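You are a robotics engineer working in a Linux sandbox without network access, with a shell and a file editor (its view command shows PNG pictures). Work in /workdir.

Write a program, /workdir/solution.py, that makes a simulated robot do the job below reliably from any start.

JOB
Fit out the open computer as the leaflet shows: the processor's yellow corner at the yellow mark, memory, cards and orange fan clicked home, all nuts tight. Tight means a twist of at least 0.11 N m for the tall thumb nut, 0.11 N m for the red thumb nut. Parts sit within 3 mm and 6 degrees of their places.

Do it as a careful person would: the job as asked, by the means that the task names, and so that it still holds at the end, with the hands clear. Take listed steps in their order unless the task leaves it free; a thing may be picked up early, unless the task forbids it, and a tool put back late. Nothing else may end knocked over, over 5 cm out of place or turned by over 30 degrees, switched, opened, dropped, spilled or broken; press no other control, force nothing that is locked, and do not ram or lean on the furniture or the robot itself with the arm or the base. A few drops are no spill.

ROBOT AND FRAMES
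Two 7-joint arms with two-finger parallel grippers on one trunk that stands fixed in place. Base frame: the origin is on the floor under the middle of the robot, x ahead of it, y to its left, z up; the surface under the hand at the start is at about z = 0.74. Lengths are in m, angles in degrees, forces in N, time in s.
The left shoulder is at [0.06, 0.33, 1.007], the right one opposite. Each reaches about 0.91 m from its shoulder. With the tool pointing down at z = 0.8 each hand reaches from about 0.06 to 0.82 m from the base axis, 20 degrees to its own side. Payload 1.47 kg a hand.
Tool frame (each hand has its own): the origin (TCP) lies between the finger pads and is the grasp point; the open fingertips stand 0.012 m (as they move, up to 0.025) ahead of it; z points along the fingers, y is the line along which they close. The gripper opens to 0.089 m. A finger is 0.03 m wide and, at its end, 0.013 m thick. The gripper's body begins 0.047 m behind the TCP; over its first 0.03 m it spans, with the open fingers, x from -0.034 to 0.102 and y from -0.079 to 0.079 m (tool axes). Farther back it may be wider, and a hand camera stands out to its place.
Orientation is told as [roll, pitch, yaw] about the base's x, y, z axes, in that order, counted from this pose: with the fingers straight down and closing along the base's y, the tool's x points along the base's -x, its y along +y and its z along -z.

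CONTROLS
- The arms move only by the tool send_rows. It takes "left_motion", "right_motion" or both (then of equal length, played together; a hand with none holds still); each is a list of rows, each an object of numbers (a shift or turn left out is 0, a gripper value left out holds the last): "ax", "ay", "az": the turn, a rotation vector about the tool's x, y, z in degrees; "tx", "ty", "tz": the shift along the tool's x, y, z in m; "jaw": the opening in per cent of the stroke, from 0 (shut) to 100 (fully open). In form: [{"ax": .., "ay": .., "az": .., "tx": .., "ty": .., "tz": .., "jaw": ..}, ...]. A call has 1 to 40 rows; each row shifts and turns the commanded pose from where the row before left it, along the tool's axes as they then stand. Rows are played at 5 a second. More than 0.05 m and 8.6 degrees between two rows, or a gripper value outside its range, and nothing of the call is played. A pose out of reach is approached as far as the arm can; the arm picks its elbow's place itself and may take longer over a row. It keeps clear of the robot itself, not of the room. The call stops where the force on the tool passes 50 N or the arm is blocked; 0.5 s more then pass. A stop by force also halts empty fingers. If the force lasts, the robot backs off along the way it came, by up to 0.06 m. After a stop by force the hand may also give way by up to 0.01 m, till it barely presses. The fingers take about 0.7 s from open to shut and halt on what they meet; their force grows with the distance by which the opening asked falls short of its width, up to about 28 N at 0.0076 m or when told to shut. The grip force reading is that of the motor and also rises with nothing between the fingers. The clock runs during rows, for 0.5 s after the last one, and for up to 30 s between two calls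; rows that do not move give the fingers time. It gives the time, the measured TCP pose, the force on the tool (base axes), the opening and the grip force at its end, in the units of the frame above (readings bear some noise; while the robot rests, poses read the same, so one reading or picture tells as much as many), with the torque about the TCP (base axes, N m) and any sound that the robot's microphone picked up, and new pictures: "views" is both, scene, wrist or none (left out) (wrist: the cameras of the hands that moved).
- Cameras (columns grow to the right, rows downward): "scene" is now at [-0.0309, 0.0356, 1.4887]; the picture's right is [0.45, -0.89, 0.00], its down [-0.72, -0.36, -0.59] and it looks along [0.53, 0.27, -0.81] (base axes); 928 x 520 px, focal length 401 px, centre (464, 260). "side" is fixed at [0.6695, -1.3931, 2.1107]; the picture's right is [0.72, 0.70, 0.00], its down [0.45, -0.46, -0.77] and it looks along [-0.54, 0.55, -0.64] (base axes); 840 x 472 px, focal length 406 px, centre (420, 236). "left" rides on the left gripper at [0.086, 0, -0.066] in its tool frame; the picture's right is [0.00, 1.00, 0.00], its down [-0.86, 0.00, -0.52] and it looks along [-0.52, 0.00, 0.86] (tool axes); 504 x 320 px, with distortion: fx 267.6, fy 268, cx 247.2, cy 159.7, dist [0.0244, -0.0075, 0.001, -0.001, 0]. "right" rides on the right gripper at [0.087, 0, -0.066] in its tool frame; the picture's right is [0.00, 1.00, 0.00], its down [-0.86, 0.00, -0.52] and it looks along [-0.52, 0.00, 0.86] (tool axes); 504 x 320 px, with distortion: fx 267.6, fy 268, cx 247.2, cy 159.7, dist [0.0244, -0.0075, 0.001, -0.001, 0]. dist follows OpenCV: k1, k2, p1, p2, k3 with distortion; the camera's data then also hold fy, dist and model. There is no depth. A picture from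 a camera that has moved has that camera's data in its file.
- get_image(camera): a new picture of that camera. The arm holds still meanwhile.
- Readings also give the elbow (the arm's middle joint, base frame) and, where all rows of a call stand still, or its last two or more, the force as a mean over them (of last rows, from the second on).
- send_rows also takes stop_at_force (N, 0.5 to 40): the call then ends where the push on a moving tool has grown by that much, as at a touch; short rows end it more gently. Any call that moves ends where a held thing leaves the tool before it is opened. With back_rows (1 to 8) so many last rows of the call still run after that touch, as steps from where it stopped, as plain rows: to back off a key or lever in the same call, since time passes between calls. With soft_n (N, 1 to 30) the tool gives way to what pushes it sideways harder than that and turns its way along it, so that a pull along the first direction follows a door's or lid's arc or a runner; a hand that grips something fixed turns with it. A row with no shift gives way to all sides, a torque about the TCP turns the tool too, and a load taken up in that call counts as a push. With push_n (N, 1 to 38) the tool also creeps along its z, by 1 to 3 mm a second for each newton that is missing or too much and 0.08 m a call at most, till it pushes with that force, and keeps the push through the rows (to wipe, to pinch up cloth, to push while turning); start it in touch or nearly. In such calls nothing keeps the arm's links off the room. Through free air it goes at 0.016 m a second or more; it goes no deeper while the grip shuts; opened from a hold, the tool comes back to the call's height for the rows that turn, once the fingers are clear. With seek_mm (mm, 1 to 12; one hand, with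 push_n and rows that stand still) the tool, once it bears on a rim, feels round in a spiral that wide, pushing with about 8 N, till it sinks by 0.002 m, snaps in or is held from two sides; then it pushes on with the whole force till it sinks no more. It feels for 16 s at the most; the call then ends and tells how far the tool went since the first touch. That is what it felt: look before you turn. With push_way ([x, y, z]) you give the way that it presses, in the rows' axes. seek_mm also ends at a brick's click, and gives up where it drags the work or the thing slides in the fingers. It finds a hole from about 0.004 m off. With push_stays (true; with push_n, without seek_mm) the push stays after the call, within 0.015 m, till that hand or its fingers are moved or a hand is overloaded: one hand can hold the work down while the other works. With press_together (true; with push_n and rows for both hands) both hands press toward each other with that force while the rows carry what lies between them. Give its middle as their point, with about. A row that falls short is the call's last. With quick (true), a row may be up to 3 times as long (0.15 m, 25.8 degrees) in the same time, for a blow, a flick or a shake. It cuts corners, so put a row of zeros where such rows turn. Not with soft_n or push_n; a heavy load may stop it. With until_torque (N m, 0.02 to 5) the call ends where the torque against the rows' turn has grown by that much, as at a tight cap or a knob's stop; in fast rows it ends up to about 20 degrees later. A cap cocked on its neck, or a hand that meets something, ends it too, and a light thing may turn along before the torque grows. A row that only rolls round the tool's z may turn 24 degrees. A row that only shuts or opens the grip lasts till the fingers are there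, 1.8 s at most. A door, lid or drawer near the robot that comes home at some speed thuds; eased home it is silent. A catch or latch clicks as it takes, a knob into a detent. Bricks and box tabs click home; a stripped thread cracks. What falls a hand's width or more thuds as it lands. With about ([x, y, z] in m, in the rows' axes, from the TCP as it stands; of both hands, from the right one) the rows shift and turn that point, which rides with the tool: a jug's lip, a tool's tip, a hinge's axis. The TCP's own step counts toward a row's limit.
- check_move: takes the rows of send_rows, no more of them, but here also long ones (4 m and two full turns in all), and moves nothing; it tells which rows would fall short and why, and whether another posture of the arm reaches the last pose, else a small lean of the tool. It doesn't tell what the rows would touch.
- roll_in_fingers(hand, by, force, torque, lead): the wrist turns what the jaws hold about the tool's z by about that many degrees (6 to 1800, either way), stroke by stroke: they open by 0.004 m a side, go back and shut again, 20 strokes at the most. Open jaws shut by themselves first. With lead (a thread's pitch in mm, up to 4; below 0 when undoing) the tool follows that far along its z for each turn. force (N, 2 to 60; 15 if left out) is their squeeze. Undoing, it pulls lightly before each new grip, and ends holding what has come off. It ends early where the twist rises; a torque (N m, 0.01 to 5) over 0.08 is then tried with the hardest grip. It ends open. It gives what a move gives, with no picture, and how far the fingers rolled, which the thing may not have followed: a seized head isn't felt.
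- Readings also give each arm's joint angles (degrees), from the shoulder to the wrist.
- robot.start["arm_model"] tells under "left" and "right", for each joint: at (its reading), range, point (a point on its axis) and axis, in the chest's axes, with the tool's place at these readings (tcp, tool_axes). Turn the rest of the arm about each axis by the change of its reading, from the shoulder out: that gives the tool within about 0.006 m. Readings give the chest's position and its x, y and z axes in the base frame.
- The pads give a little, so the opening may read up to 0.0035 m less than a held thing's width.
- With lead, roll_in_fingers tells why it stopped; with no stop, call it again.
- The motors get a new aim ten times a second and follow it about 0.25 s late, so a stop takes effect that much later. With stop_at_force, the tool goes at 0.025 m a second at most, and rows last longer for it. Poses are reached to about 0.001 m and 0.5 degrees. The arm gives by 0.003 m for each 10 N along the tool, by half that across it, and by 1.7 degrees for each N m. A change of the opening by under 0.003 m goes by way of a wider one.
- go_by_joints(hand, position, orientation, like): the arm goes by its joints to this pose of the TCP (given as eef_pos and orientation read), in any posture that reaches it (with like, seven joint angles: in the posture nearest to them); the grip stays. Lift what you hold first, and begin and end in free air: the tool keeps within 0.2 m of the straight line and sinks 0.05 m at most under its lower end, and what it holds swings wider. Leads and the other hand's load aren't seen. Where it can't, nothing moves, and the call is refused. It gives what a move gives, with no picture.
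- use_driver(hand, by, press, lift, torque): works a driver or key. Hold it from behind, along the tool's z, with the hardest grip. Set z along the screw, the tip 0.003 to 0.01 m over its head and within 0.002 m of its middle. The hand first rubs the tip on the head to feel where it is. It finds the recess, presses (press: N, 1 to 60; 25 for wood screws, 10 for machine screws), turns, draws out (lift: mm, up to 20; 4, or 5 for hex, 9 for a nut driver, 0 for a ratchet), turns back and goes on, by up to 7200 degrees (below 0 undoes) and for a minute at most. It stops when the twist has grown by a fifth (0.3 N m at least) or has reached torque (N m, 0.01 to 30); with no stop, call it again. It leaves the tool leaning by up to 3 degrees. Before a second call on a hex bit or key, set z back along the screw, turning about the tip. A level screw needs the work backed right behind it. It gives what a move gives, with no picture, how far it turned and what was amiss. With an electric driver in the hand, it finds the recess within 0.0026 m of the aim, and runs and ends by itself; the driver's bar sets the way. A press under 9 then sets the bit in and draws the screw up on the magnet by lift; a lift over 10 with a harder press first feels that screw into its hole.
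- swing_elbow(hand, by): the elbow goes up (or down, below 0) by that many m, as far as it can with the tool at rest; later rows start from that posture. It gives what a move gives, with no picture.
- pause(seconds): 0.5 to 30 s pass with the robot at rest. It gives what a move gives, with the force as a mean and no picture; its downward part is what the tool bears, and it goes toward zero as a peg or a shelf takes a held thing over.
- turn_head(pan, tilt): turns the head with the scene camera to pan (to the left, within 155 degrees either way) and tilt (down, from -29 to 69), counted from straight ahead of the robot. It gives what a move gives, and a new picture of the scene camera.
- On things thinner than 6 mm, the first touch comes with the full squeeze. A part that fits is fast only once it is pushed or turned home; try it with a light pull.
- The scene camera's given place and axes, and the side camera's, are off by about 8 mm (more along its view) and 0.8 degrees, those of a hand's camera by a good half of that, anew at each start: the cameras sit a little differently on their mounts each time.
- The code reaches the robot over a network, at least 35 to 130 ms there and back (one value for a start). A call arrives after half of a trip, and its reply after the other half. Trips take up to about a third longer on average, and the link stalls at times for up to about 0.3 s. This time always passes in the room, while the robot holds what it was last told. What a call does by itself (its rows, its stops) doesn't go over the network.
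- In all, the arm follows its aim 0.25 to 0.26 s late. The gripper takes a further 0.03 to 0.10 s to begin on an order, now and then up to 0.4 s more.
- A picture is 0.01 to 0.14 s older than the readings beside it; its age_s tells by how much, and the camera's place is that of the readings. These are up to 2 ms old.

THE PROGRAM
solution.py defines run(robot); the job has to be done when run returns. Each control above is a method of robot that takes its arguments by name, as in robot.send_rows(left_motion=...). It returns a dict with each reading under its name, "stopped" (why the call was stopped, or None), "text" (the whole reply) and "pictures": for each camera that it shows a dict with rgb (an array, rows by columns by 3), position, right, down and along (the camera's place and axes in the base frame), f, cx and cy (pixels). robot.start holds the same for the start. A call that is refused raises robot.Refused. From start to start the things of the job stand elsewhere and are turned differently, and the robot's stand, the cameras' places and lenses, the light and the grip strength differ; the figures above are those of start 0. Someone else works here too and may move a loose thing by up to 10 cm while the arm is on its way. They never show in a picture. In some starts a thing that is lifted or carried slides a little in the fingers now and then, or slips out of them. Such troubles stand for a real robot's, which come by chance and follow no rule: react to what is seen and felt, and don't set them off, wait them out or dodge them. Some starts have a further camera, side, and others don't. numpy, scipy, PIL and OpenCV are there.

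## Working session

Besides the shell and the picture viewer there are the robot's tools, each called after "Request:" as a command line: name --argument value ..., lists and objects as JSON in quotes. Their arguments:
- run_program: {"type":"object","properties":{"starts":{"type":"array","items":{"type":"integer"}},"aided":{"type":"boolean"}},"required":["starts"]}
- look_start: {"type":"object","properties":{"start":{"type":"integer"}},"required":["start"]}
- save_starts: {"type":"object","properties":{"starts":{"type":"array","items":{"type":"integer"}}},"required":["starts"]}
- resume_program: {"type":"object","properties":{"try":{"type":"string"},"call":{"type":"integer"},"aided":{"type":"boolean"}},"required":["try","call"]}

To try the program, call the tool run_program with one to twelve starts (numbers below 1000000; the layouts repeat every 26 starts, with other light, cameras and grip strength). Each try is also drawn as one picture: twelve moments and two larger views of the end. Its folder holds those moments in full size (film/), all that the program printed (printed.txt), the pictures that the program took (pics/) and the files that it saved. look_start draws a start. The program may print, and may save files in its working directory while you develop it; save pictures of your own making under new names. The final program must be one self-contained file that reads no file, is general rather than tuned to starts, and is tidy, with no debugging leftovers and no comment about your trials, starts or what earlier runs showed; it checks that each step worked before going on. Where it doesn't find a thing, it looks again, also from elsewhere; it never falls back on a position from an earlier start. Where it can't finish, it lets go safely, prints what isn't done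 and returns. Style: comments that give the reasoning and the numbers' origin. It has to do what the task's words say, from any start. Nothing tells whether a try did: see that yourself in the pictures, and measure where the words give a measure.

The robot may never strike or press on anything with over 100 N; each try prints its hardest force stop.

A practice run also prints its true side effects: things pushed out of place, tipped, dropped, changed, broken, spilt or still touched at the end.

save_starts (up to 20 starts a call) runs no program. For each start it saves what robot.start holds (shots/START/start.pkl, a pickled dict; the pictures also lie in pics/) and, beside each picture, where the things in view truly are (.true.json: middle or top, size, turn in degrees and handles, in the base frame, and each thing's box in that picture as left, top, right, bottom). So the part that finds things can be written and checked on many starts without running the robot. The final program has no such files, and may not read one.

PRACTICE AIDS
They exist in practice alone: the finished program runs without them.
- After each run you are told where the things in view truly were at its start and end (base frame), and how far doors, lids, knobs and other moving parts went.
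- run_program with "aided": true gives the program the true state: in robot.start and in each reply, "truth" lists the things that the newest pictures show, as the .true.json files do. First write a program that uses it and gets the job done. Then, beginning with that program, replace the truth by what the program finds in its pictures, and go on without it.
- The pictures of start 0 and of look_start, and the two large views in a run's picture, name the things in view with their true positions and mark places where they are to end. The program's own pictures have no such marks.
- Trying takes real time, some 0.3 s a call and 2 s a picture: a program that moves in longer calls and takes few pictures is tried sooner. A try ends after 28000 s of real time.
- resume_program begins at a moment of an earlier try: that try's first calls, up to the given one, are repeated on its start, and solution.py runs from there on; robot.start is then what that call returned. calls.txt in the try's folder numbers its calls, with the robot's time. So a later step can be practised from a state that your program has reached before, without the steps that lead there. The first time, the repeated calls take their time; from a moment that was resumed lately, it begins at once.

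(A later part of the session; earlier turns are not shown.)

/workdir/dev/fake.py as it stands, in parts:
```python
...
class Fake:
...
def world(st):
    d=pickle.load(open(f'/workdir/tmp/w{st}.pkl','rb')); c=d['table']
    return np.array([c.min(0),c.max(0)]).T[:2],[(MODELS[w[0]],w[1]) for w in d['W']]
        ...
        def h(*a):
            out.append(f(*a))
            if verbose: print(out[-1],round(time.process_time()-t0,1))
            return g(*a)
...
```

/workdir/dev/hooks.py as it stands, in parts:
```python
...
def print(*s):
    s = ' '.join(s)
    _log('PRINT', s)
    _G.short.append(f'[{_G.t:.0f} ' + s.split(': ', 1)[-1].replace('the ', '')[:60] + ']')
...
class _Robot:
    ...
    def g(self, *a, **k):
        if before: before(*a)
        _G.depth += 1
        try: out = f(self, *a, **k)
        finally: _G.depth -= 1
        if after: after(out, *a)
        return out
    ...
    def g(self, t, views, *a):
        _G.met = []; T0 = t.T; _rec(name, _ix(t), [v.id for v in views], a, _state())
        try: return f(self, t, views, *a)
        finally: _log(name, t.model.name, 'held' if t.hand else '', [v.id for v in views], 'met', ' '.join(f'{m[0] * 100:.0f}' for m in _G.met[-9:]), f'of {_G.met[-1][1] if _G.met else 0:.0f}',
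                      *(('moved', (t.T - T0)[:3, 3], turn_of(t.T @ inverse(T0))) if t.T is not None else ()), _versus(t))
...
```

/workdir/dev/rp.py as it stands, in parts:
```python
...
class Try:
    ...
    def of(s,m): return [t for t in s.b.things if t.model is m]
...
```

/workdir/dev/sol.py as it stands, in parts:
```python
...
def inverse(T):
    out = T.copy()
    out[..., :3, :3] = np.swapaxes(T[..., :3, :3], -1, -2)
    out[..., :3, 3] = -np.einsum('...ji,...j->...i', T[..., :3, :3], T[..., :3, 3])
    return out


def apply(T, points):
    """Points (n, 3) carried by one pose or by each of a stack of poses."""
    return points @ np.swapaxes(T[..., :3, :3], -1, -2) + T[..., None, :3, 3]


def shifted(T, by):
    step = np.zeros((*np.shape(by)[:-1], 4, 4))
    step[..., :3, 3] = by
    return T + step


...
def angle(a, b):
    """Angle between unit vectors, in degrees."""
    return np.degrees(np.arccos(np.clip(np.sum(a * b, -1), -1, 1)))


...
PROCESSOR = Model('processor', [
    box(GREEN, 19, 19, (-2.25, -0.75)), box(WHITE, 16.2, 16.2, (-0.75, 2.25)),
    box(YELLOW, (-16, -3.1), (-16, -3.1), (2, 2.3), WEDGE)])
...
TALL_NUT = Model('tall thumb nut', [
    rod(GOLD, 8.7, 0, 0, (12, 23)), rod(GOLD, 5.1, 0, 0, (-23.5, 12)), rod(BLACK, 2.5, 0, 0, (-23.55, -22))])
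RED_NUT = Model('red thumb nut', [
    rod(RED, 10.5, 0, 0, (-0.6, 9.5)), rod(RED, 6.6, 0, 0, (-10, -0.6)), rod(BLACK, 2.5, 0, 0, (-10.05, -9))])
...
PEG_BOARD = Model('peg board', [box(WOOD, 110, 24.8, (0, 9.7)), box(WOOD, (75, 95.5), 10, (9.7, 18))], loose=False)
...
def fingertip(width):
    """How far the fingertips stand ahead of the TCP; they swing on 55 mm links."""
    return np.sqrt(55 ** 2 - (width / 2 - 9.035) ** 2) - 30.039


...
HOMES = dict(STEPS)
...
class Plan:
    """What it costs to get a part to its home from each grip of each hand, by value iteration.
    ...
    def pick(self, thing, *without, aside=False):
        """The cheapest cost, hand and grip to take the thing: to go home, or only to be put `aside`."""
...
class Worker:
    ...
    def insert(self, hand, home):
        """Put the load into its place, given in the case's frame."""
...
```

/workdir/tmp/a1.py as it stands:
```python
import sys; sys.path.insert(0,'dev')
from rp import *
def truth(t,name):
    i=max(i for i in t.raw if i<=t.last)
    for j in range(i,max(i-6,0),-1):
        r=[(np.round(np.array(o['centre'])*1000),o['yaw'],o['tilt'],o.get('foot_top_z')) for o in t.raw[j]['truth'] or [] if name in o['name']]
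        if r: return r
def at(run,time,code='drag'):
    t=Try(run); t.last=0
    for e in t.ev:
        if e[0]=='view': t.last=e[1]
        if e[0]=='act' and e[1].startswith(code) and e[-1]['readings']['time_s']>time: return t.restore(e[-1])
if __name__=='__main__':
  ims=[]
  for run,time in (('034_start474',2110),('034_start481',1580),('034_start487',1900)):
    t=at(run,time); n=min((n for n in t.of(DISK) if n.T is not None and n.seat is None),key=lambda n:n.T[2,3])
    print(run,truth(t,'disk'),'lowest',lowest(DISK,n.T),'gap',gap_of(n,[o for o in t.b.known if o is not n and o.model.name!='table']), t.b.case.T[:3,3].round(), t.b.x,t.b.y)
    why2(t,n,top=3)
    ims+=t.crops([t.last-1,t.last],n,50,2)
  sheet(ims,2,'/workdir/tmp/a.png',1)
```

```bash
cd /workdir && sed -n 28,60p dev/fake.py; cat > tmp/b6.py <<'E'
import sys; sys.path.insert(0,'dev'); sys.path.insert(0,'tmp')
from a1 import *
t=at('035_start500',1480,'red'); b=t.b
n=min((n for n in t.of(RED_NUT) if n.T is not None),key=lambda n:abs(n.T[0,3]-665)); T0=n.T
pb=t.of(PEG_BOARD)[0]
p=Plan(t.b,RED_NUT,HOMES[RED_NUT])
for d in ((0,0,0),(0,0,1),(0,0,1.5),(0,0,2),(0,0,3),(0,1,0),(0,2,0),(0,3,0),(1,0,0),(-2,0,0),(2,0,1)):
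    n.T=shifted(T0,np.array(d,float)); c,h,g=p.pick(n)
    T=inverse(pb.T)@T0@g['T']; pads=[apply(T,np.array([(x,y,fingertip(21)) for x in (-15,15)])).round().tolist() for y in (-10.5,10.5)]
    print(d,round(c,1),h.name,round(angle(T[:3,2],-Z)),pads)
E
python3 tmp/b6.py
```

```text
        s.q[h]=q[0,k]; return s.reply(h,'snap' if kw.get('push_n',0)>10 else '')|{'stopped':stop}
    def roll_in_fingers(s,hand,**kw): s.t+=56; return s.reply(hand,'rose to the torque')
def world(st):
    d=pickle.load(open(f'/workdir/tmp/w{st}.pkl','rb')); c=d['table']
    return np.array([c.min(0),c.max(0)]).T[:2],[(MODELS[w[0]],w[1]) for w in d['W']]
def dry(st,only=None,verbose=False):
    r=Fake(); w=Worker(r); b=w.bench; r.hands={h.name:h for h in b.hands}; e=w.eyes; out=[]
    def survey():
        table,W=world(st); b.set_table(table)
        for m,T in W:
            t=next((t for t in b.things if t.model is m and t.T is None),None)
            if t and T is not None: t.T=T; freedom(t); t.T=upright(t); t.sure=True
    def look(h): r.t+=1.5
    def inspect(t):
        if t.T is None: raise Mishap('missing')
        e.look_round([t.T[:3,3]],230); t.sure=True
    def seated(t,v,home): t.T=min(b.case.T@home@KINDS[t.model].turns,key=lambda T:stray(t,T)); return 1
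    def nut(t,v,home): t.T=b.case.T@home; t.seat=home
    e.inspect_held=lambda h:setattr(h.load,"sure",True); e.inspect_seated=lambda t,home:setattr(t,'sure',True); e.locate_seated=seated; e.locate_nut=nut
    w.start_nut=lambda *a:None; e.survey=survey; e.look=look; e.locate=lambda *a:None; e.inspect=inspect
    def wrap(name,f):
        g=getattr(w,name)
        def h(*a):
            out.append(f(*a))
            if verbose: print(out[-1],round(time.process_time()-t0,1))
            return g(*a)
        setattr(w,name,h)
    tilt=lambda T:f'{angle(T[:3,2],-Z):.0f}'.replace('0','',1) if angle(T[:3,2],-Z)<0.5 else f'{angle(T[:3,2],-Z):.0f}'
    def tk(h,t,g): r.grip=g['width']; r.floor=max(TABLE,lowest(t.model,t.T)) if g['thin'] and not t.hand else None; return ('>' if t.hand else ' '+t.model.name.split()[0][:4]+':')+h.name[0].upper()+tilt(b.place(t)@g['T'])
    wrap('take',tk); wrap('put_down',lambda h,p:(setattr(r,'floor',None) or 'v')+tilt(p@inverse(h.load.T))); wrap('insert',lambda h,p:(setattr(r,'floor',None) or 'i')+tilt(b.case.T@p@inverse(h.load.T)))
    sol.MISHAPS=3; sol.print=lambda s:out.append('['+s.split(': ')[-1][:40]+']') if 'in place' not in s and s.split(': ')[-1][:40] not in ''.join(out) else None
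    t0=time.process_time()
    fp=w.fit_part
(0, 0, 0) 8.9 left 15 [[[45.0, 1.0, 17.0], [68.0, 19.0, 24.0]], [[57.0, -16.0, 17.0], [80.0, 2.0, 24.0]]]
(0, 0, 1) 8.9 left 15 [[[45.0, -3.0, 17.0], [63.0, 20.0, 24.0]], [[61.0, -16.0, 17.0], [79.0, 7.0, 24.0]]]
(0, 0, 1.5) 8.9 left 15 [[[45.0, -4.0, 17.0], [61.0, 20.0, 24.0]], [[62.0, -16.0, 17.0], [78.0, 9.0, 24.0]]]
(0, 0, 2) 8.9 left 15 [[[45.0, -5.0, 17.0], [59.0, 20.0, 24.0]], [[64.0, -15.0, 17.0], [78.0, 10.0, 24.0]]]
(0, 0, 3) 8.9 left 15 [[[46.0, -6.0, 17.0], [57.0, 20.0, 24.0]], [[65.0, -15.0, 17.0], [77.0, 12.0, 24.0]]]
(0, 1, 0) 8.9 left 15 [[[45.0, 0.0, 17.0], [66.0, 19.0, 24.0]], [[58.0, -16.0, 17.0], [80.0, 3.0, 24.0]]]
(0, 2, 0) 8.9 left 15 [[[45.0, -1.0, 17.0], [65.0, 20.0, 24.0]], [[60.0, -16.0, 17.0], [80.0, 5.0, 24.0]]]
(0, 3, 0) 8.9 left 15 [[[45.0, -1.0, 17.0], [65.0, 20.0, 24.0]], [[60.0, -16.0, 17.0], [80.0, 5.0, 24.0]]]
(1, 0, 0) 8.9 left 15 [[[45.0, 1.0, 17.0], [68.0, 19.0, 24.0]], [[57.0, -16.0, 17.0], [80.0, 2.0, 24.0]]]
(-2, 0, 0) 8.9 left 15 [[[45.0, 0.0, 17.0], [66.0, 19.0, 24.0]], [[58.0, -16.0, 17.0], [80.0, 3.0, 24.0]]]
(2, 0, 1) 8.9 left 15 [[[45.0, -1.0, 17.0], [65.0, 20.0, 24.0]], [[60.0, -16.0, 17.0], [80.0, 5.0, 24.0]]]
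```

```bash
cd /workdir && cat > tmp/b7.py <<'E'
import sys; sys.path.insert(0,'dev'); sys.path.insert(0,'tmp')
from a1 import *
import os
for st in range(26):
    if not os.path.exists(f'tmp/w{st}.pkl'): continue
    table,W=world(st); pb=[T for m,T in W if m is PEG_BOARD and T is not None]
    if pb: print(st,[(m.name[:3],(inverse(pb[0])@T)[:3,3].round().tolist()) for m,T in W if T is not None and m in (RED_NUT,TALL_NUT,PROCESSOR) and abs((inverse(pb[0])@T)[1,3])<25 and abs((inverse(pb[0])@T)[0,3])<110], end=' | ')
    else: print(st,'no board',end=' | ')
E
python3 tmp/b7.py
```

```text
0 [('red', [59.0, 19.0, 20.0])] | 1 [('red', [-38.0, 14.0, 20.0])] | 2 [('tal', [-104.0, -22.0, 33.0]), ('red', [37.0, -1.0, 19.0])] | 4 [('tal', [1.0, -19.0, 33.0])] | 5 [('red', [36.0, 0.0, 20.0])] | 6 [('red', [60.0, -4.0, 24.0])] | 7 [] | 8 [('red', [-48.0, 0.0, 20.0])] | 9 [('tal', [-8.0, 11.0, 32.0]), ('red', [-48.0, -0.0, 20.0]), ('red', [36.0, 0.0, 20.0])] | 10 [('tal', [-90.0, 0.0, 33.0]), ('red', [36.0, 0.0, 20.0])] | 11 [('red', [-72.0, -18.0, 20.0])] | 12 [('tal', [-99.0, -9.0, 33.0])] | 13 [('tal', [-103.0, 22.0, 33.0]), ('tal', [-6.0, -0.0, 33.0]), ('red', [-61.0, -7.0, 20.0])] | 14 [('tal', [-6.0, 0.0, 33.0])] | 15 [('red', [36.0, 0.0, 20.0])] | 16 [('tal', [29.0, -11.0, 33.0])] | 17 [('red', [-67.0, -12.0, 19.0])] | 18 [('red', [10.0, -4.0, 20.0]), ('red', [-56.0, -22.0, 20.0])] | 19 [('red', [36.0, 0.0, 19.0])] | 20 [('pro', [110.0, 3.0, 7.0])] | 21 [] | 22 [('red', [-47.0, -23.0, 19.0])] | 23 [('tal', [-6.0, 0.0, 33.0])] | 24 [('tal', [-6.0, 0.0, 33.0])] | 25 [('tal', [-11.0, -19.0, 33.0]), ('red', [-48.0, -0.0, 19.0])] | 
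```

Request:
run_program --starts '[512,513,514,515,516,517,518,519,520,521,522,523]'

```text
start 512: the program ran to its end; ended at 2776 s after 948 calls; force stops 0; side effects: none; picture: runs/036_start512/film.png
truly, at the start (base frame, m): open computer case middle [0.445, 0.284, 0.787], turned 90.0 degrees; processor middle [0.724, -0.05, 0.742], turned -35.0 degrees; heat sink middle [0.486, 0.051, 0.757], turned 17.0 degrees; disk drive middle [0.555, 0.559, 0.787], turned -94.0 degrees; disk drive middle [0.597, 0.556, 0.787], turned -94.0 degrees; disk drive middle [0.639, 0.553, 0.787], turned -94.0 degrees; clamp bar middle [0.553, 0.728, 0.745], turned -151.0 degrees; case fan middle [0.336, 0.084, 0.77], turned 89.0 degrees; case fan middle [0.333, 0.016, 0.77], turned -163.0 degrees; power supply middle [0.421, -0.095, 0.781], turned -79.0 degrees; tall thumb nut middle [0.616, 0.166, 0.763], turned -115.0 degrees; tall thumb nut middle [0.796, 0.141, 0.763], turned 77.0 degrees; orange fan middle [0.586, -0.046, 0.749], turned -81.0 degrees; memory stick middle [0.388, 0.569, 0.768], turned -4.0 degrees; memory stick middle [0.43, 0.567, 0.768], turned -4.0 degrees; graphics card middle [0.528, 0.661, 0.753], turned 176.0 degrees
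truly, at the end (base frame, m): open computer case middle [0.444, 0.284, 0.787], turned 90.0 degrees; heat sink middle [0.436, 0.204, 0.777], turned -90.0 degrees; disk drive middle [0.398, 0.379, 0.782], turned 90.0 degrees; disk drive middle [0.375, 0.379, 0.782], turned 90.0 degrees; disk drive middle [0.351, 0.379, 0.782], turned 90.0 degrees; clamp bar middle [0.375, 0.351, 0.822], turned 179.0 degrees; case fan middle [0.537, 0.405, 0.777], turned 88.0 degrees; case fan middle [0.461, 0.405, 0.777], turned 89.0 degrees; power supply middle [0.342, 0.203, 0.788], turned 90.0 degrees; tall thumb nut middle [0.436, 0.254, 0.79], turned -151.0 degrees; tall thumb nut middle [0.435, 0.153, 0.79], turned -14.0 degrees; orange fan middle [0.436, 0.203, 0.8], turned -1.0 degrees; memory stick middle [0.436, 0.283, 0.771], turned -90.0 degrees; memory stick middle [0.436, 0.307, 0.771], turned -91.0 degrees; graphics card middle [0.518, 0.195, 0.786], turned 90.0 degrees; network card middle [0.562, 0.158, 0.786], turned 89.0 degrees
t 2776 cpu 652 views 323 proc:L15 v15 proc:L0 i0 press heat:L0 i0 tall:L0 i0 s tall:L30 v30 tall:L0 i0 s s s oran:L0 i0 memo:L15 i15 memo:L15 i15 netw:L16 [1090 network card slipped out of fingers] drag netw:L0 v8 netw:R8 >L46 i0 grap:L9 >R46 i15 case:L0 i0 case:L0 i0 disk:L0 i0 disk:L0 i0 disk:L2 i0 clam:L0 i0 red :L0 [1973 red thumb nut slipped out of fingers] red :L0 i0 s drag red :R30 >L79 v0 red :L0 i0 s s s powe:L0 i0 [2773 All parts are in their places and all nuts are tight.]

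start 513: the program ran to its end; ended at 2116 s after 754 calls; force stops 0; side effects: none; picture: runs/036_start513/film.png
truly, at the start (base frame, m): open computer case middle [0.417, 0.237, 0.787], turned -91.0 degrees; processor middle [0.564, -0.114, 0.747], turned 123.0 degrees; heat sink middle [0.472, 0.005, 0.757], turned 5.0 degrees; disk drive middle [0.511, 0.572, 0.787], turned -96.0 degrees; disk drive middle [0.553, 0.567, 0.787], turned -96.0 degrees; disk drive middle [0.595, 0.563, 0.787], turned -96.0 degrees; clamp bar middle [0.455, 0.689, 0.745], turned -8.0 degrees; case fan middle [0.329, 0.022, 0.77], turned -79.0 degrees; case fan middle [0.362, -0.03, 0.77], turned -96.0 degrees; power supply middle [0.287, -0.14, 0.781], turned 73.0 degrees; tall thumb nut middle [0.719, 0.077, 0.763], turned 35.0 degrees; tall thumb nut middle [0.765, 0.083, 0.763], turned 173.0 degrees; orange fan middle [0.467, -0.088, 0.749], turned 142.0 degrees; memory stick middle [0.344, 0.589, 0.768], turned -6.0 degrees; memory stick middle [0.386, 0.585, 0.768], turned -6.0 degrees; graphics card middle [0.464, 0.584, 0.784], turned -96.0 degrees
truly, at the end (base frame, m): open computer case middle [0.417, 0.237, 0.787], turned -91.0 degrees; processor middle [0.427, 0.317, 0.757], turned -91.0 degrees; heat sink middle [0.426, 0.317, 0.777], turned -91.0 degrees; disk drive middle [0.487, 0.141, 0.782], turned 89.0 degrees; disk drive middle [0.51, 0.141, 0.782], turned -91.0 degrees; disk drive middle [0.462, 0.143, 0.782], turned -91.0 degrees; clamp bar middle [0.487, 0.17, 0.822], turned 179.0 degrees; case fan middle [0.4, 0.116, 0.777], turned 89.0 degrees; case fan middle [0.323, 0.117, 0.777], turned -91.0 degrees; power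 supply middle [0.521, 0.317, 0.788], turned -91.0 degrees; tall thumb nut middle [0.426, 0.268, 0.79], turned -91.0 degrees; tall thumb nut middle [0.427, 0.368, 0.79], turned 88.0 degrees; orange fan middle [0.426, 0.317, 0.8], turned -1.0 degrees; memory stick middle [0.425, 0.215, 0.771], turned 89.0 degrees; memory stick middle [0.425, 0.239, 0.771], turned 89.0 degrees; graphics card middle [0.344, 0.326, 0.786], turned -91.0 degrees
t 2116 cpu 343 views 239 proc:L15 [176 processor stands otherwise than it did] proc:R16 [210 processor slipped out of fingers] proc:L0 [254 fingers met something before they were round processor] proc:R0 v0 proc:L0 i0 press heat:L0 i0 tall:L0 i0 s tall:L30 v30 tall:L0 i0 s s s oran:L0 i0 memo:L0 i0 memo:L15 i15 netw:L31 >R61 i15 grap:L0 i0 case:L0 i0 case:L0 i0 disk:L0 i0 disk:L0 i0 disk:L0 i0 clam:L0 i0 red :L0 i0 s red :L15 v15 red :L0 i0 s s s powe:L0 i0 [2110 All parts are in their places and all nuts are tight.]

start 514: the program ran to its end; ended at 1998 s after 696 calls; force stops 0; side effects: none; picture: runs/036_start514/film.png
truly, at the start (base frame, m): open computer case middle [0.462, 0.256, 0.787], turned -92.0 degrees; processor middle [0.668, -0.132, 0.752], turned 2.0 degrees; heat sink middle [0.505, 0.019, 0.757], turned 2.0 degrees; disk drive middle [0.573, 0.534, 0.787], turned -87.0 degrees; disk drive middle [0.615, 0.536, 0.787], turned -87.0 degrees; disk drive middle [0.657, 0.538, 0.787], turned -87.0 degrees; clamp bar middle [0.34, 0.579, 0.745], turned -81.0 degrees; case fan middle [0.383, 0.039, 0.77], turned -83.0 degrees; case fan middle [0.367, -0.029, 0.77], turned -25.0 degrees; power supply middle [0.411, -0.147, 0.781], turned 10.0 degrees; tall thumb nut middle [0.644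, 0.103, 0.763], turned 63.0 degrees; tall thumb nut middle [0.755, -0.009, 0.763], turned -30.0 degrees; orange fan middle [0.553, -0.069, 0.749], turned 79.0 degrees; memory stick middle [0.405, 0.526, 0.768], turned 3.0 degrees; memory stick middle [0.447, 0.528, 0.768], turned 3.0 degrees; graphics card middle [0.524, 0.539, 0.784], turned -87.0 degrees
truly, at the end (base frame, m): open computer case middle [0.462, 0.256, 0.787], turned -92.0 degrees; heat sink middle [0.473, 0.336, 0.777], turned 88.0 degrees; disk drive middle [0.529, 0.159, 0.782], turned -92.0 degrees; disk drive middle [0.505, 0.159, 0.782], turned -92.0 degrees; disk drive middle [0.552, 0.157, 0.782], turned 88.0 degrees; clamp bar middle [0.529, 0.187, 0.822], turned -2.0 degrees; case fan middle [0.443, 0.134, 0.777], turned -92.0 degrees; case fan middle [0.367, 0.137, 0.777], turned 88.0 degrees; power supply middle [0.566, 0.333, 0.788], turned -92.0 degrees; tall thumb nut middle [0.471, 0.286, 0.79], turned -172.0 degrees; tall thumb nut middle [0.474, 0.386, 0.79], turned -71.0 degrees; orange fan middle [0.473, 0.336, 0.8], turned 178.0 degrees; memory stick middle [0.47, 0.257, 0.771], turned -92.0 degrees; memory stick middle [0.469, 0.233, 0.771], turned 88.0 degrees; graphics card middle [0.391, 0.346, 0.786], turned -92.0 degrees; network card middle [0.348, 0.384, 0.786], turned -92.0 degrees
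t 1998 cpu 341 views 221 proc:R5 v30 proc:L0 i0 press heat:L0 i0 tall:L0 i0 s tall:L15 v15 tall:L0 i0 s s s oran:L0 i0 memo:L15 i15 memo:L15 i15 netw:L0 i0 grap:L0 i0 case:L0 i0 case:L0 i0 disk:L0 i0 disk:L0 i0 disk:L0 i0 clam:L0 i0 red :L30 v30 red :L0 i0 s red :R45 v45 red :L0 i0 s s s powe:L0 i0 [1995 All parts are in their places and all nuts are tight.]

start 515: the program ran to its end; ended at 261 s after 110 calls; force stops 0; side effects: pc chip is still touched; picture: runs/036_start515/film.png
truly, at the start (base frame, m): open computer case middle [0.463, 0.237, 0.787], turned -91.0 degrees; processor middle [0.654, -0.169, 0.742], turned 136.0 degrees; heat sink middle [0.566, -0.012, 0.757], turned 95.0 degrees; disk drive middle [0.568, 0.545, 0.787], turned -89.0 degrees; disk drive middle [0.61, 0.546, 0.787], turned -89.0 degrees; disk drive middle [0.652, 0.546, 0.787], turned -89.0 degrees; clamp bar middle [0.354, 0.534, 0.745], turned -88.0 degrees; case fan middle [0.373, 0.006, 0.77], turned -92.0 degrees; case fan middle [0.475, 0.005, 0.77], turned 152.0 degrees; power supply middle [0.389, -0.159, 0.781], turned -101.0 degrees; tall thumb nut middle [0.64, 0.208, 0.763], turned 124.0 degrees; tall thumb nut middle [0.761, -0.027, 0.763], turned 52.0 degrees; orange fan middle [0.54, -0.12, 0.749], turned 92.0 degrees; memory stick middle [0.4, 0.543, 0.768], turned 1.0 degrees; memory stick middle [0.442, 0.543, 0.768], turned 1.0 degrees; graphics card middle [0.519, 0.552, 0.784], turned -89.0 degrees
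truly, at the end (base frame, m): open computer case middle [0.463, 0.237, 0.787], turned -91.0 degrees; processor middle [0.655, -0.169, 0.867], turned 136.0 degrees; heat sink middle [0.566, -0.012, 0.757], turned 95.0 degrees; disk drive middle [0.568, 0.545, 0.787], turned -89.0 degrees; disk drive middle [0.61, 0.546, 0.787], turned -89.0 degrees; disk drive middle [0.652, 0.546, 0.787], turned -89.0 degrees; clamp bar middle [0.354, 0.534, 0.745], turned -88.0 degrees; case fan middle [0.373, 0.006, 0.77], turned -92.0 degrees; case fan middle [0.475, 0.005, 0.77], turned 152.0 degrees; power supply middle [0.389, -0.159, 0.781], turned -101.0 degrees; tall thumb nut middle [0.64, 0.208, 0.763], turned 124.0 degrees; tall thumb nut middle [0.761, -0.027, 0.763], turned 52.0 degrees; orange fan middle [0.54, -0.12, 0.749], turned 92.0 degrees; memory stick middle [0.4, 0.543, 0.768], turned 1.0 degrees; memory stick middle [0.442, 0.543, 0.768], turned 1.0 degrees; graphics card middle [0.519, 0.552, 0.784], turned -89.0 degrees
t 261 cpu 182 views 45 proc:R45 [174 fingers met something before they were round processor] proc:L45 [212 fingers met something before they were round processor] proc:R45 v45 [261 there is no free way for arm] v45 [261 there is no free way for arm] v45 [261 there is no free way for arm] v45 [261 there is no free way for arm] v45 [261 there is no free way for arm] v45 [261 there is no free way for arm] v45 [261 there is no free way for arm] v45 [261 there is no free way for arm] v45 [261 there is no free way for arm] v45 [261 there is no free way for arm] [261 processor, heat sink, tall thumb nut, tall thumb nut, orange] v45 v45 v45

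start 516: the program ran to its end; ended at 1878 s after 549 calls; force stops 0; side effects: none; picture: runs/036_start516/film.png
truly, at the start (base frame, m): open computer case middle [0.425, 0.24, 0.787], turned -90.0 degrees; processor middle [0.663, -0.062, 0.742], turned -44.0 degrees; heat sink middle [0.465, -0.014, 0.757], turned 11.0 degrees; disk drive middle [0.515, 0.543, 0.787], turned -83.0 degrees; disk drive middle [0.557, 0.547, 0.787], turned -83.0 degrees; disk drive middle [0.598, 0.552, 0.787], turned -83.0 degrees; clamp bar middle [0.283, 0.539, 0.745], turned -80.0 degrees; case fan middle [0.318, 0.028, 0.77], turned -96.0 degrees; case fan middle [0.327, -0.041, 0.77], turned -94.0 degrees; power supply middle [0.354, -0.146, 0.781], turned -52.0 degrees; tall thumb nut middle [0.556, 0.045, 0.763], turned 68.0 degrees; tall thumb nut middle [0.562, -0.056, 0.763], turned 121.0 degrees; orange fan middle [0.508, -0.126, 0.749], turned -171.0 degrees; memory stick middle [0.348, 0.523, 0.768], turned 7.0 degrees; memory stick middle [0.39, 0.528, 0.768], turned 7.0 degrees; graphics card middle [0.466, 0.544, 0.784], turned -83.0 degrees
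truly, at the end (base frame, m): open computer case middle [0.425, 0.24, 0.787], turned -90.0 degrees; processor middle [0.616, -0.012, 0.742], turned 1.0 degrees; heat sink middle [0.465, -0.014, 0.757], turned 11.0 degrees; disk drive middle [0.515, 0.543, 0.787], turned -83.0 degrees; disk drive middle [0.557, 0.547, 0.787], turned -83.0 degrees; disk drive middle [0.598, 0.552, 0.787], turned -83.0 degrees; clamp bar middle [0.283, 0.539, 0.745], turned -80.0 degrees; case fan middle [0.318, 0.028, 0.77], turned -96.0 degrees; case fan middle [0.327, -0.041, 0.77], turned -94.0 degrees; power supply middle [0.354, -0.146, 0.781], turned -52.0 degrees; tall thumb nut middle [0.556, 0.045, 0.763], turned 68.0 degrees; tall thumb nut middle [0.541, -0.066, 0.748], turned -176.0 degrees; orange fan middle [0.505, -0.129, 0.749], turned -169.0 degrees; graphics card middle [0.466, 0.544, 0.784], turned -83.0 degrees; network card middle [0.543, 0.461, 0.77], turned 167.0 degrees; red thumb nut middle [0.681, 0.096, 0.76], turned 104.0 degrees
t 1878 cpu 1127 views 147 proc:R0 v0 [220 processor slipped out of fingers] proc:R0 >L90 [308 fingers did not shut on processor as they should] held? >L86 [365 fingers did not shut on processor as they should] held? v4 proc:R0 >L90 [498 fingers did not shut on processor as they should] held? >L90 [552 fingers did not shut on processor as they should] held? >L90 [626 fingers did not shut on processor as they should] held? v9 proc:R0 >L90 [787 fingers did not shut on processor as they should] held? >L90 [838 processor stands otherwise than it did] held? >L87 [896 processor stands otherwise than it did] held? v26 proc:R0 >L90 [1034 processor stands otherwise than it did] held? v0 proc:R0 v0 proc:R0 v0 proc:R0 v0 proc:R0 v0 proc:R0 v0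 proc:R0 v0 proc:R0 v0 proc:R0 v0 proc:R0 [1850 processor, heat sink, tall thumb nut, tall thumb nut, orange] v0

start 517: the program ran to its end; ended at 2175 s after 742 calls; force stops 0; side effects: none; picture: runs/036_start517/film.png
truly, at the start (base frame, m): open computer case middle [0.506, 0.301, 0.787], turned -91.0 degrees; processor middle [0.785, -0.054, 0.742], turned 2.0 degrees; heat sink middle [0.563, 0.034, 0.757], turned -6.0 degrees; disk drive middle [0.612, 0.612, 0.787], turned -84.0 degrees; disk drive middle [0.654, 0.616, 0.787], turned -84.0 degrees; disk drive middle [0.696, 0.621, 0.787], turned -84.0 degrees; clamp bar middle [0.388, 0.588, 0.745], turned -92.0 degrees; case fan middle [0.473, 0.096, 0.77], turned -91.0 degrees; case fan middle [0.456, 0.055, 0.77], turned 90.0 degrees; power supply middle [0.474, -0.093, 0.781], turned 81.0 degrees; tall thumb nut middle [0.764, 0.064, 0.763], turned -157.0 degrees; tall thumb nut middle [0.699, 0.049, 0.773], turned -94.0 degrees; orange fan middle [0.591, -0.058, 0.749], turned 39.0 degrees; memory stick middle [0.445, 0.593, 0.768], turned 6.0 degrees; memory stick middle [0.487, 0.598, 0.768], turned 6.0 degrees; graphics card middle [0.563, 0.614, 0.784], turned -84.0 degrees
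truly, at the end (base frame, m): open computer case middle [0.505, 0.302, 0.787], turned -90.0 degrees; heat sink middle [0.514, 0.382, 0.777], turned -90.0 degrees; disk drive middle [0.575, 0.207, 0.782], turned -90.0 degrees; disk drive middle [0.551, 0.206, 0.782], turned -90.0 degrees; disk drive middle [0.598, 0.207, 0.782], turned -90.0 degrees; clamp bar middle [0.576, 0.235, 0.822], turned 0.0 degrees; case fan middle [0.413, 0.181, 0.777], turned 89.0 degrees; case fan middle [0.489, 0.18, 0.777], turned 90.0 degrees; power supply middle [0.608, 0.383, 0.788], turned 90.0 degrees; tall thumb nut middle [0.514, 0.432, 0.79], turned 81.0 degrees; tall thumb nut middle [0.514, 0.332, 0.79], turned 39.0 degrees; orange fan middle [0.514, 0.382, 0.8], turned 90.0 degrees; memory stick middle [0.513, 0.303, 0.771], turned -90.0 degrees; memory stick middle [0.513, 0.279, 0.771], turned -90.0 degrees; graphics card middle [0.431, 0.39, 0.786], turned -90.0 degrees; network card middle [0.388, 0.427, 0.786], turned -90.0 degrees
t 2175 cpu 434 views 234 proc:R30 v30 [220 processor met something on its way down] held? v34 proc:L0 i0 press heat:L0 i0 tall:L0 i0 s tall:L15 v15 tall:L0 i0 s s s oran:L0 [1011 orange fan slipped out of fingers] oran:L0 i0 memo:L15 i15 memo:L15 i15 netw:L0 i0 grap:L0 i0 case:L0 i0 case:L0 i0 disk:L1 i0 [1385 disk drive did not go in] held? i7 disk:L1 i0 disk:L1 i0 clam:L0 i0 red :L45 v45 red :L0 i0 s red :L45 v45 red :L0 i0 s s s powe:L0 i0 [2169 All parts are in their places and all nuts are tight.]

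start 518: the program ran to its end; ended at 2414 s after 866 calls; force stops 0; side effects: none; picture: runs/036_start518/film.png
truly, at the start (base frame, m): open computer case middle [0.406, 0.33, 0.787], turned -90.0 degrees; processor middle [0.71, 0.017, 0.742], turned 26.0 degrees; heat sink middle [0.469, 0.115, 0.757], turned -3.0 degrees; disk drive middle [0.515, 0.655, 0.787], turned -82.0 degrees; disk drive middle [0.557, 0.66, 0.787], turned -82.0 degrees; disk drive middle [0.598, 0.666, 0.787], turned -82.0 degrees; clamp bar middle [0.281, 0.611, 0.745], turned -93.0 degrees; case fan middle [0.342, 0.114, 0.77], turned -89.0 degrees; case fan middle [0.345, 0.059, 0.77], turned -83.0 degrees; power supply middle [0.388, -0.049, 0.781], turned 133.0 degrees; tall thumb nut middle [0.6, 0.235, 0.763], turned 113.0 degrees; tall thumb nut middle [0.664, 0.093, 0.773], turned -94.0 degrees; orange fan middle [0.514, 0.01, 0.749], turned -85.0 degrees; memory stick middle [0.349, 0.631, 0.768], turned 8.0 degrees; memory stick middle [0.39, 0.637, 0.768], turned 8.0 degrees; graphics card middle [0.519, 0.75, 0.757], turned -150.0 degrees
truly, at the end (base frame, m): open computer case middle [0.407, 0.33, 0.787], turned -90.0 degrees; processor middle [0.415, 0.41, 0.757], turned -90.0 degrees; heat sink middle [0.414, 0.41, 0.777], turned -90.0 degrees; disk drive middle [0.5, 0.235, 0.782], turned 90.0 degrees; disk drive middle [0.452, 0.235, 0.782], turned -90.0 degrees; disk drive middle [0.476, 0.234, 0.782], turned -90.0 degrees; clamp bar middle [0.476, 0.263, 0.822], turned 180.0 degrees; case fan middle [0.39, 0.208, 0.777], turned 90.0 degrees; case fan middle [0.314, 0.208, 0.777], turned -90.0 degrees; power supply middle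 [0.509, 0.41, 0.788], turned -90.0 degrees; tall thumb nut middle [0.415, 0.46, 0.79], turned 104.0 degrees; tall thumb nut middle [0.415, 0.36, 0.791], turned -83.0 degrees; orange fan middle [0.414, 0.41, 0.8], turned -90.0 degrees; memory stick middle [0.415, 0.331, 0.771], turned -90.0 degrees; memory stick middle [0.414, 0.307, 0.771], turned 90.0 degrees; graphics card middle [0.333, 0.418, 0.786], turned -90.0 degrees
t 2414 cpu 460 views 286 proc:L15 v15 proc:L0 [239 fingers did not shut on processor as they should] proc:L45 v45 proc:L0 i0 press heat:L0 [436 heat sink slipped out of fingers] heat:L0 i0 tall:L0 i0 [539 tall thumb nut slipped out of fingers] s tall:L0 i0 s s s oran:L0 i0 memo:L15 i15 memo:L15 i15 netw:L15 i15 grap:L28 >R41 i30 [1325 graphics card met something above its place] held? i28 case:L0 i0 case:L0 i0 disk:L0 i0 disk:L1 i0 disk:L0 [1635 disk drive slipped out of fingers] disk:L0 i0 clam:L0 i0 red :L0 [1759 red thumb nut slipped out of fingers] red :L0 i0 s red :L0 i0 s s s powe:L0 i0 press press powe:L6 i0 [2352 power supply met something above its place] held? i0 [2409 All parts are in their places and all nuts are tight.]

start 519: the program ran to its end; ended at 2211 s after 822 calls; force stops 0; side effects: none; picture: runs/036_start519/film.png
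truly, at the start (base frame, m): open computer case middle [0.475, 0.289, 0.787], turned -90.0 degrees; processor middle [0.762, -0.061, 0.742], turned -62.0 degrees; heat sink middle [0.535, 0.048, 0.757], turned -8.0 degrees; disk drive middle [0.573, 0.582, 0.787], turned -89.0 degrees; disk drive middle [0.615, 0.582, 0.787], turned -89.0 degrees; disk drive middle [0.657, 0.582, 0.787], turned -89.0 degrees; clamp bar middle [0.345, 0.625, 0.745], turned -94.0 degrees; case fan middle [0.407, 0.075, 0.77], turned 51.0 degrees; case fan middle [0.38, 0.022, 0.77], turned -90.0 degrees; power supply middle [0.393, -0.042, 0.781], turned -173.0 degrees; tall thumb nut middle [0.731, 0.145, 0.763], turned 36.0 degrees; tall thumb nut middle [0.64, 0.062, 0.773], turned -115.0 degrees; orange fan middle [0.569, -0.094, 0.749], turned -33.0 degrees; memory stick middle [0.405, 0.58, 0.768], turned 1.0 degrees; memory stick middle [0.447, 0.58, 0.768], turned 1.0 degrees; graphics card middle [0.525, 0.589, 0.784], turned -89.0 degrees
truly, at the end (base frame, m): open computer case middle [0.475, 0.289, 0.787], turned -90.0 degrees; heat sink middle [0.484, 0.369, 0.777], turned 90.0 degrees; disk drive middle [0.521, 0.194, 0.782], turned -89.0 degrees; disk drive middle [0.545, 0.195, 0.782], turned 90.0 degrees; disk drive middle [0.569, 0.194, 0.782], turned 90.0 degrees; clamp bar middle [0.544, 0.222, 0.822], turned 180.0 degrees; case fan middle [0.382, 0.167, 0.777], turned 90.0 degrees; case fan middle [0.46, 0.168, 0.777], turned -90.0 degrees; power supply middle [0.577, 0.37, 0.788], turned -90.0 degrees; tall thumb nut middle [0.483, 0.42, 0.79], turned 166.0 degrees; tall thumb nut middle [0.483, 0.32, 0.79], turned -150.0 degrees; orange fan middle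 [0.484, 0.369, 0.8], turned 180.0 degrees; memory stick middle [0.483, 0.291, 0.771], turned -90.0 degrees; memory stick middle [0.483, 0.267, 0.771], turned 90.0 degrees; graphics card middle [0.401, 0.377, 0.786], turned -90.0 degrees; network card middle [0.357, 0.414, 0.786], turned -90.0 degrees
t 2211 cpu 443 views 274 proc:L30 v30 proc:L0 i0 press heat:L0 i0 [324 heat sink slipped out of fingers] heat:L9 i0 [478 heat sink did not go in] held? i1 tall:L0 i0 s tall:L0 [762 tall thumb nut slipped out of fingers] tall:L0 i0 s s s oran:L0 i0 memo:L15 i15 memo:L15 i15 netw:L0 i0 grap:L0 i0 case:L0 i0 case:L15 i15 disk:L0 i0 [1427 disk drive did not go in] held? i3 disk:L1 i0 disk:L0 i0 clam:L0 i0 red :L4 i0 s red :L30 v30 red :L0 i0 s s s powe:L0 [2137 power supply is not where it was] powe:L0 i0 [2208 All parts are in their places and all nuts are tight.]

start 520: the program ran to its end; ended at 2039 s after 730 calls; force stops 0; side effects: none; picture: runs/036_start520/film.png
truly, at the start (base frame, m): open computer case middle [0.466, 0.351, 0.787], turned -88.0 degrees; processor middle [0.58, -0.043, 0.754], turned 142.0 degrees; heat sink middle [0.534, 0.127, 0.757], turned -2.0 degrees; disk drive middle [0.556, 0.63, 0.787], turned -90.0 degrees; disk drive middle [0.598, 0.63, 0.787], turned -90.0 degrees; disk drive middle [0.64, 0.629, 0.787], turned -90.0 degrees; clamp bar middle [0.326, 0.658, 0.745], turned -90.0 degrees; case fan middle [0.421, 0.118, 0.77], turned -3.0 degrees; case fan middle [0.338, 0.039, 0.77], turned 56.0 degrees; power supply middle [0.446, -0.008, 0.781], turned 91.0 degrees; tall thumb nut middle [0.645, 0.259, 0.763], turned 115.0 degrees; tall thumb nut middle [0.609, 0.07, 0.763], turned 130.0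 degrees; orange fan middle [0.554, 0.005, 0.749], turned -106.0 degrees; memory stick middle [0.388, 0.631, 0.768], turned 0.0 degrees; memory stick middle [0.43, 0.631, 0.768], turned 0.0 degrees; graphics card middle [0.508, 0.638, 0.784], turned -91.0 degrees
truly, at the end (base frame, m): open computer case middle [0.465, 0.351, 0.787], turned -88.0 degrees; heat sink middle [0.47, 0.432, 0.777], turned -88.0 degrees; disk drive middle [0.539, 0.259, 0.782], turned 92.0 degrees; disk drive middle [0.515, 0.257, 0.782], turned 92.0 degrees; disk drive middle [0.563, 0.259, 0.782], turned 92.0 degrees; clamp bar middle [0.538, 0.287, 0.822], turned 2.0 degrees; case fan middle [0.379, 0.225, 0.777], turned 92.0 degrees; case fan middle [0.455, 0.229, 0.777], turned -88.0 degrees; power supply middle [0.563, 0.436, 0.788], turned -88.0 degrees; tall thumb nut middle [0.468, 0.481, 0.79], turned -96.0 degrees; tall thumb nut middle [0.472, 0.381, 0.79], turned -11.0 degrees; orange fan middle [0.47, 0.432, 0.8], turned 2.0 degrees; memory stick middle [0.473, 0.352, 0.771], turned -88.0 degrees; memory stick middle [0.474, 0.328, 0.771], turned 92.0 degrees; graphics card middle [0.387, 0.435, 0.786], turned -88.0 degrees; network card middle [0.342, 0.47, 0.786], turned -88.0 degrees
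t 2039 cpu 364 views 237 proc:L19 v60 proc:L0 i0 press heat:L0 i0 tall:L0 i0 s tall:L0 i0 s s s oran:L0 i0 memo:L15 i15 memo:L15 i15 netw:L4 >R62 i45 grap:L0 [1112 graphics card slipped out of fingers] grap:L0 i0 case:L0 i0 case:L0 v0 case:L0 i0 press disk:L0 i0 disk:L0 i0 disk:L0 i0 clam:L0 i0 red :L4 i0 s red :L0 i0 s s s powe:L0 i0 [2033 All parts are in their places and all nuts are tight.]

start 521: the program ran to its end; ended at 2835 s after 952 calls; force stops 0; side effects: none; picture: runs/036_start521/film.png
truly, at the start (base frame, m): open computer case middle [0.526, 0.3, 0.787], turned -92.0 degrees; processor middle [0.678, -0.01, 0.748], turned 95.0 degrees; heat sink middle [0.553, 0.072, 0.757], turned 12.0 degrees; disk drive middle [0.608, 0.58, 0.787], turned -91.0 degrees; disk drive middle [0.65, 0.579, 0.787], turned -91.0 degrees; disk drive middle [0.692, 0.578, 0.787], turned -91.0 degrees; clamp bar middle [0.383, 0.603, 0.745], turned -90.0 degrees; case fan middle [0.412, 0.088, 0.77], turned -72.0 degrees; case fan middle [0.426, -0.021, 0.77], turned -74.0 degrees; power supply middle [0.527, -0.096, 0.781], turned 98.0 degrees; tall thumb nut middle [0.664, 0.092, 0.763], turned 115.0 degrees; tall thumb nut middle [0.666, 0.041, 0.763], turned 26.0 degrees; orange fan middle [0.612, -0.05, 0.749], turned -94.0 degrees; memory stick middle [0.44, 0.584, 0.768], turned -1.0 degrees; memory stick middle [0.482, 0.583, 0.768], turned -1.0 degrees; graphics card middle [0.582, 0.707, 0.748], turned 180.0 degrees
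truly, at the end (base frame, m): open computer case middle [0.526, 0.3, 0.787], turned -92.0 degrees; processor middle [0.537, 0.38, 0.757], turned -92.0 degrees; heat sink middle [0.537, 0.38, 0.777], turned 88.0 degrees; disk drive middle [0.593, 0.203, 0.782], turned 88.0 degrees; disk drive middle [0.569, 0.204, 0.782], turned -92.0 degrees; disk drive middle [0.616, 0.202, 0.782], turned -92.0 degrees; clamp bar middle [0.594, 0.231, 0.822], turned 178.0 degrees; case fan middle [0.506, 0.18, 0.777], turned 88.0 degrees; case fan middle [0.429, 0.183, 0.777], turned 88.0 degrees; power supply middle [0.631, 0.379, 0.788], turned -92.0 degrees; tall thumb nut middle [0.535, 0.33, 0.79], turned -32.0 degrees; tall thumb nut middle [0.539, 0.43, 0.79], turned 77.0 degrees; orange fan middle [0.537, 0.38, 0.8], turned 178.0 degrees; memory stick middle [0.533, 0.277, 0.771], turned 88.0 degrees; memory stick middle [0.534, 0.301, 0.771], turned -92.0 degrees; graphics card middle [0.455, 0.391, 0.786], turned -92.0 degrees
t 2835 cpu 553 views 325 proc:L19 [164 fingers met something before they were round processor] proc:L17 [192 fingers met something before they were round processor] proc:L0 [210 processor stands otherwise than it did] proc:L0 [229 processor stands otherwise than it did] proc:R0 [249 processor stands otherwise than it did] drag proc:L0 [306 fingers met something before they were round processor] proc:L0 [332 fingers met something before they were round processor] proc:R0 [363 fingers met something before they were round processor] drag proc:L0 i0 press heat:L0 [501 heat sink is not where it was] heat:L0 i0 tall:L0 i0 s tall:L0 i0 s s s oran:L0 i0 memo:L15 i15 memo:L15 i15 netw:L11 [1503 fingers did not shut on network card as they should] netw:L13 >R50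 i45 grap:L0 [1763 fingers met something before they were round graphics card] grap:L30 [1796 fingers met something before they were round graphics card] grap:L0 >R

start 522: the program ran to its end; ended at 2570 s after 994 calls; force stops 0; side effects: none; picture: runs/036_start522/film.png
truly, at the start (base frame, m): open computer case middle [0.57, 0.279, 0.787], turned -90.0 degrees; processor middle [0.657, -0.027, 0.761], turned 115.0 degrees; heat sink middle [0.623, 0.063, 0.757], turned -4.0 degrees; disk drive middle [0.671, 0.597, 0.787], turned -85.0 degrees; disk drive middle [0.713, 0.601, 0.787], turned -85.0 degrees; disk drive middle [0.755, 0.604, 0.787], turned -85.0 degrees; clamp bar middle [0.435, 0.585, 0.745], turned 96.0 degrees; case fan middle [0.442, 0.06, 0.77], turned 24.0 degrees; case fan middle [0.52, 0.026, 0.77], turned -6.0 degrees; power supply middle [0.461, -0.07, 0.781], turned 96.0 degrees; tall thumb nut middle [0.748, 0.131, 0.773], turned 35.0 degrees; tall thumb nut middle [0.877, -0.01, 0.763], turned 26.0 degrees; orange fan middle [0.63, -0.03, 0.749], turned -137.0 degrees; memory stick middle [0.504, 0.584, 0.768], turned 5.0 degrees; memory stick middle [0.546, 0.587, 0.768], turned 5.0 degrees; graphics card middle [0.622, 0.601, 0.784], turned -85.0 degrees
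truly, at the end (base frame, m): open computer case middle [0.57, 0.278, 0.787], turned -90.0 degrees; heat sink middle [0.577, 0.359, 0.777], turned 90.0 degrees; disk drive middle [0.641, 0.184, 0.782], turned 90.0 degrees; disk drive middle [0.616, 0.184, 0.782], turned -90.0 degrees; disk drive middle [0.664, 0.185, 0.782], turned 90.0 degrees; clamp bar middle [0.64, 0.212, 0.822], turned -180.0 degrees; case fan middle [0.478, 0.156, 0.777], turned 91.0 degrees; case fan middle [0.554, 0.157, 0.777], turned 90.0 degrees; power supply middle [0.671, 0.361, 0.788], turned -89.0 degrees; tall thumb nut middle [0.577, 0.309, 0.79], turned 102.0 degrees; tall thumb nut middle [0.577, 0.409, 0.79], turned 85.0 degrees; orange fan middle [0.577, 0.359, 0.8], turned 0.0 degrees; memory stick middle [0.578, 0.28, 0.771], turned -89.0 degrees; memory stick middle [0.578, 0.256, 0.771], turned 90.0 degrees; graphics card middle [0.495, 0.366, 0.786], turned -90.0 degrees; network card middle [0.45, 0.402, 0.786], turned -89.0 degrees
t 2570 cpu 493 views 327 proc:L4 i0 press press proc:L0 [346 fingers did not shut on processor as they should] proc:L0 [371 fingers did not shut on processor as they should] proc:L7 [402 fingers did not shut on processor as they should] proc:L0 [432 processor slipped out of fingers] proc:L16 i0 press heat:L0 i0 tall:L15 v15 [618 tall thumb nut slipped out of fingers] tall:L0 i0 s tall:L45 v45 tall:L0 i0 s s s oran:L0 i0 memo:L15 [1235 memory stick slipped out of fingers] memo:L3 i0 memo:L15 i15 netw:L0 i0 grap:L0 i0 [1407 graphics card met something above its place] held? i0 [1437 graphics card met something above its place] held? i0 [1467 graphics card met something above its place] held? i0 [1506 graphics card met something above its place] held?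 i1 [1558 graphics card met something above its place] held? i1 [1588 graphics card met something above its place] held? i1 case:L0 i0 case:L0 [1689 case fan slipped o

start 523: the program ran to its end; ended at 764 s after 332 calls; force stops 0; side effects: none; picture: runs/036_start523/film.png
truly, at the start (base frame, m): open computer case middle [0.481, 0.249, 0.787], turned -88.0 degrees; processor middle [0.675, -0.15, 0.742], turned -42.0 degrees; heat sink middle [0.568, 0.026, 0.757], turned -10.0 degrees; disk drive middle [0.572, 0.548, 0.787], turned -89.0 degrees; disk drive middle [0.614, 0.549, 0.787], turned -89.0 degrees; disk drive middle [0.656, 0.55, 0.787], turned -89.0 degrees; clamp bar middle [0.353, 0.573, 0.745], turned -94.0 degrees; case fan middle [0.33, 0.029, 0.77], turned 112.0 degrees; case fan middle [0.424, 0.006, 0.77], turned -148.0 degrees; power supply middle [0.414, -0.156, 0.781], turned -134.0 degrees; tall thumb nut middle [0.655, 0.214, 0.763], turned -16.0 degrees; tall thumb nut middle [0.709, -0.01, 0.773], turned -97.0 degrees; orange fan middle [0.539, -0.093, 0.749], turned 157.0 degrees; memory stick middle [0.404, 0.544, 0.768], turned 1.0 degrees; memory stick middle [0.446, 0.545, 0.768], turned 1.0 degrees; graphics card middle [0.523, 0.554, 0.784], turned -89.0 degrees
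truly, at the end (base frame, m): open computer case middle [0.481, 0.249, 0.787], turned -88.0 degrees; processor middle [0.411, 0.168, 0.749], turned 147.0 degrees; heat sink middle [0.568, 0.026, 0.757], turned -10.0 degrees; disk drive middle [0.572, 0.548, 0.787], turned -89.0 degrees; disk drive middle [0.614, 0.549, 0.787], turned -89.0 degrees; disk drive middle [0.656, 0.55, 0.787], turned -89.0 degrees; clamp bar middle [0.353, 0.573, 0.745], turned -94.0 degrees; case fan middle [0.33, 0.029, 0.77], turned 112.0 degrees; case fan middle [0.47, -0.044, 0.77], turned -149.0 degrees; power supply middle [0.414, -0.156, 0.781], turned -134.0 degrees; tall thumb nut middle [0.655, 0.214, 0.763], turned -16.0 degrees; tall thumb nut middle [0.709, -0.01, 0.773], turned -97.0 degrees; orange fan middle [0.539, -0.093, 0.749], turned 157.0 degrees; memory stick middle [0.404, 0.544, 0.768], turned 1.0 degrees; memory stick middle [0.446, 0.545, 0.768], turned 1.0 degrees; graphics card middle [0.523, 0.554, 0.784], turned -89.0 degrees
t 764 cpu 275 views 119 proc:R15 v15 proc:L0 i0 [247 processor slipped out of fingers] proc:R15 [307 fingers met something before they were round processor] proc:R15 [345 fingers met something before they were round processor] proc:R15 [380 fingers met something before they were round processor] proc:L15 [407 fingers met something before they were round processor] proc:R15 [435 fingers met something before they were round processor] drag proc:R0 [514 fingers met something before they were round processor] proc:R0 [552 fingers met something before they were round processor] proc:R0 [590 fingers did not shut on processor as they should] proc:R15 [650 fingers met something before they were round processor] proc:R15 [686 fingers met something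 before they were round processor] drag proc:R15 [755 fingers did not shut on processor as they should] [760 processor, heat sink, tall thumb nut, tall thumb nut, orange]
```

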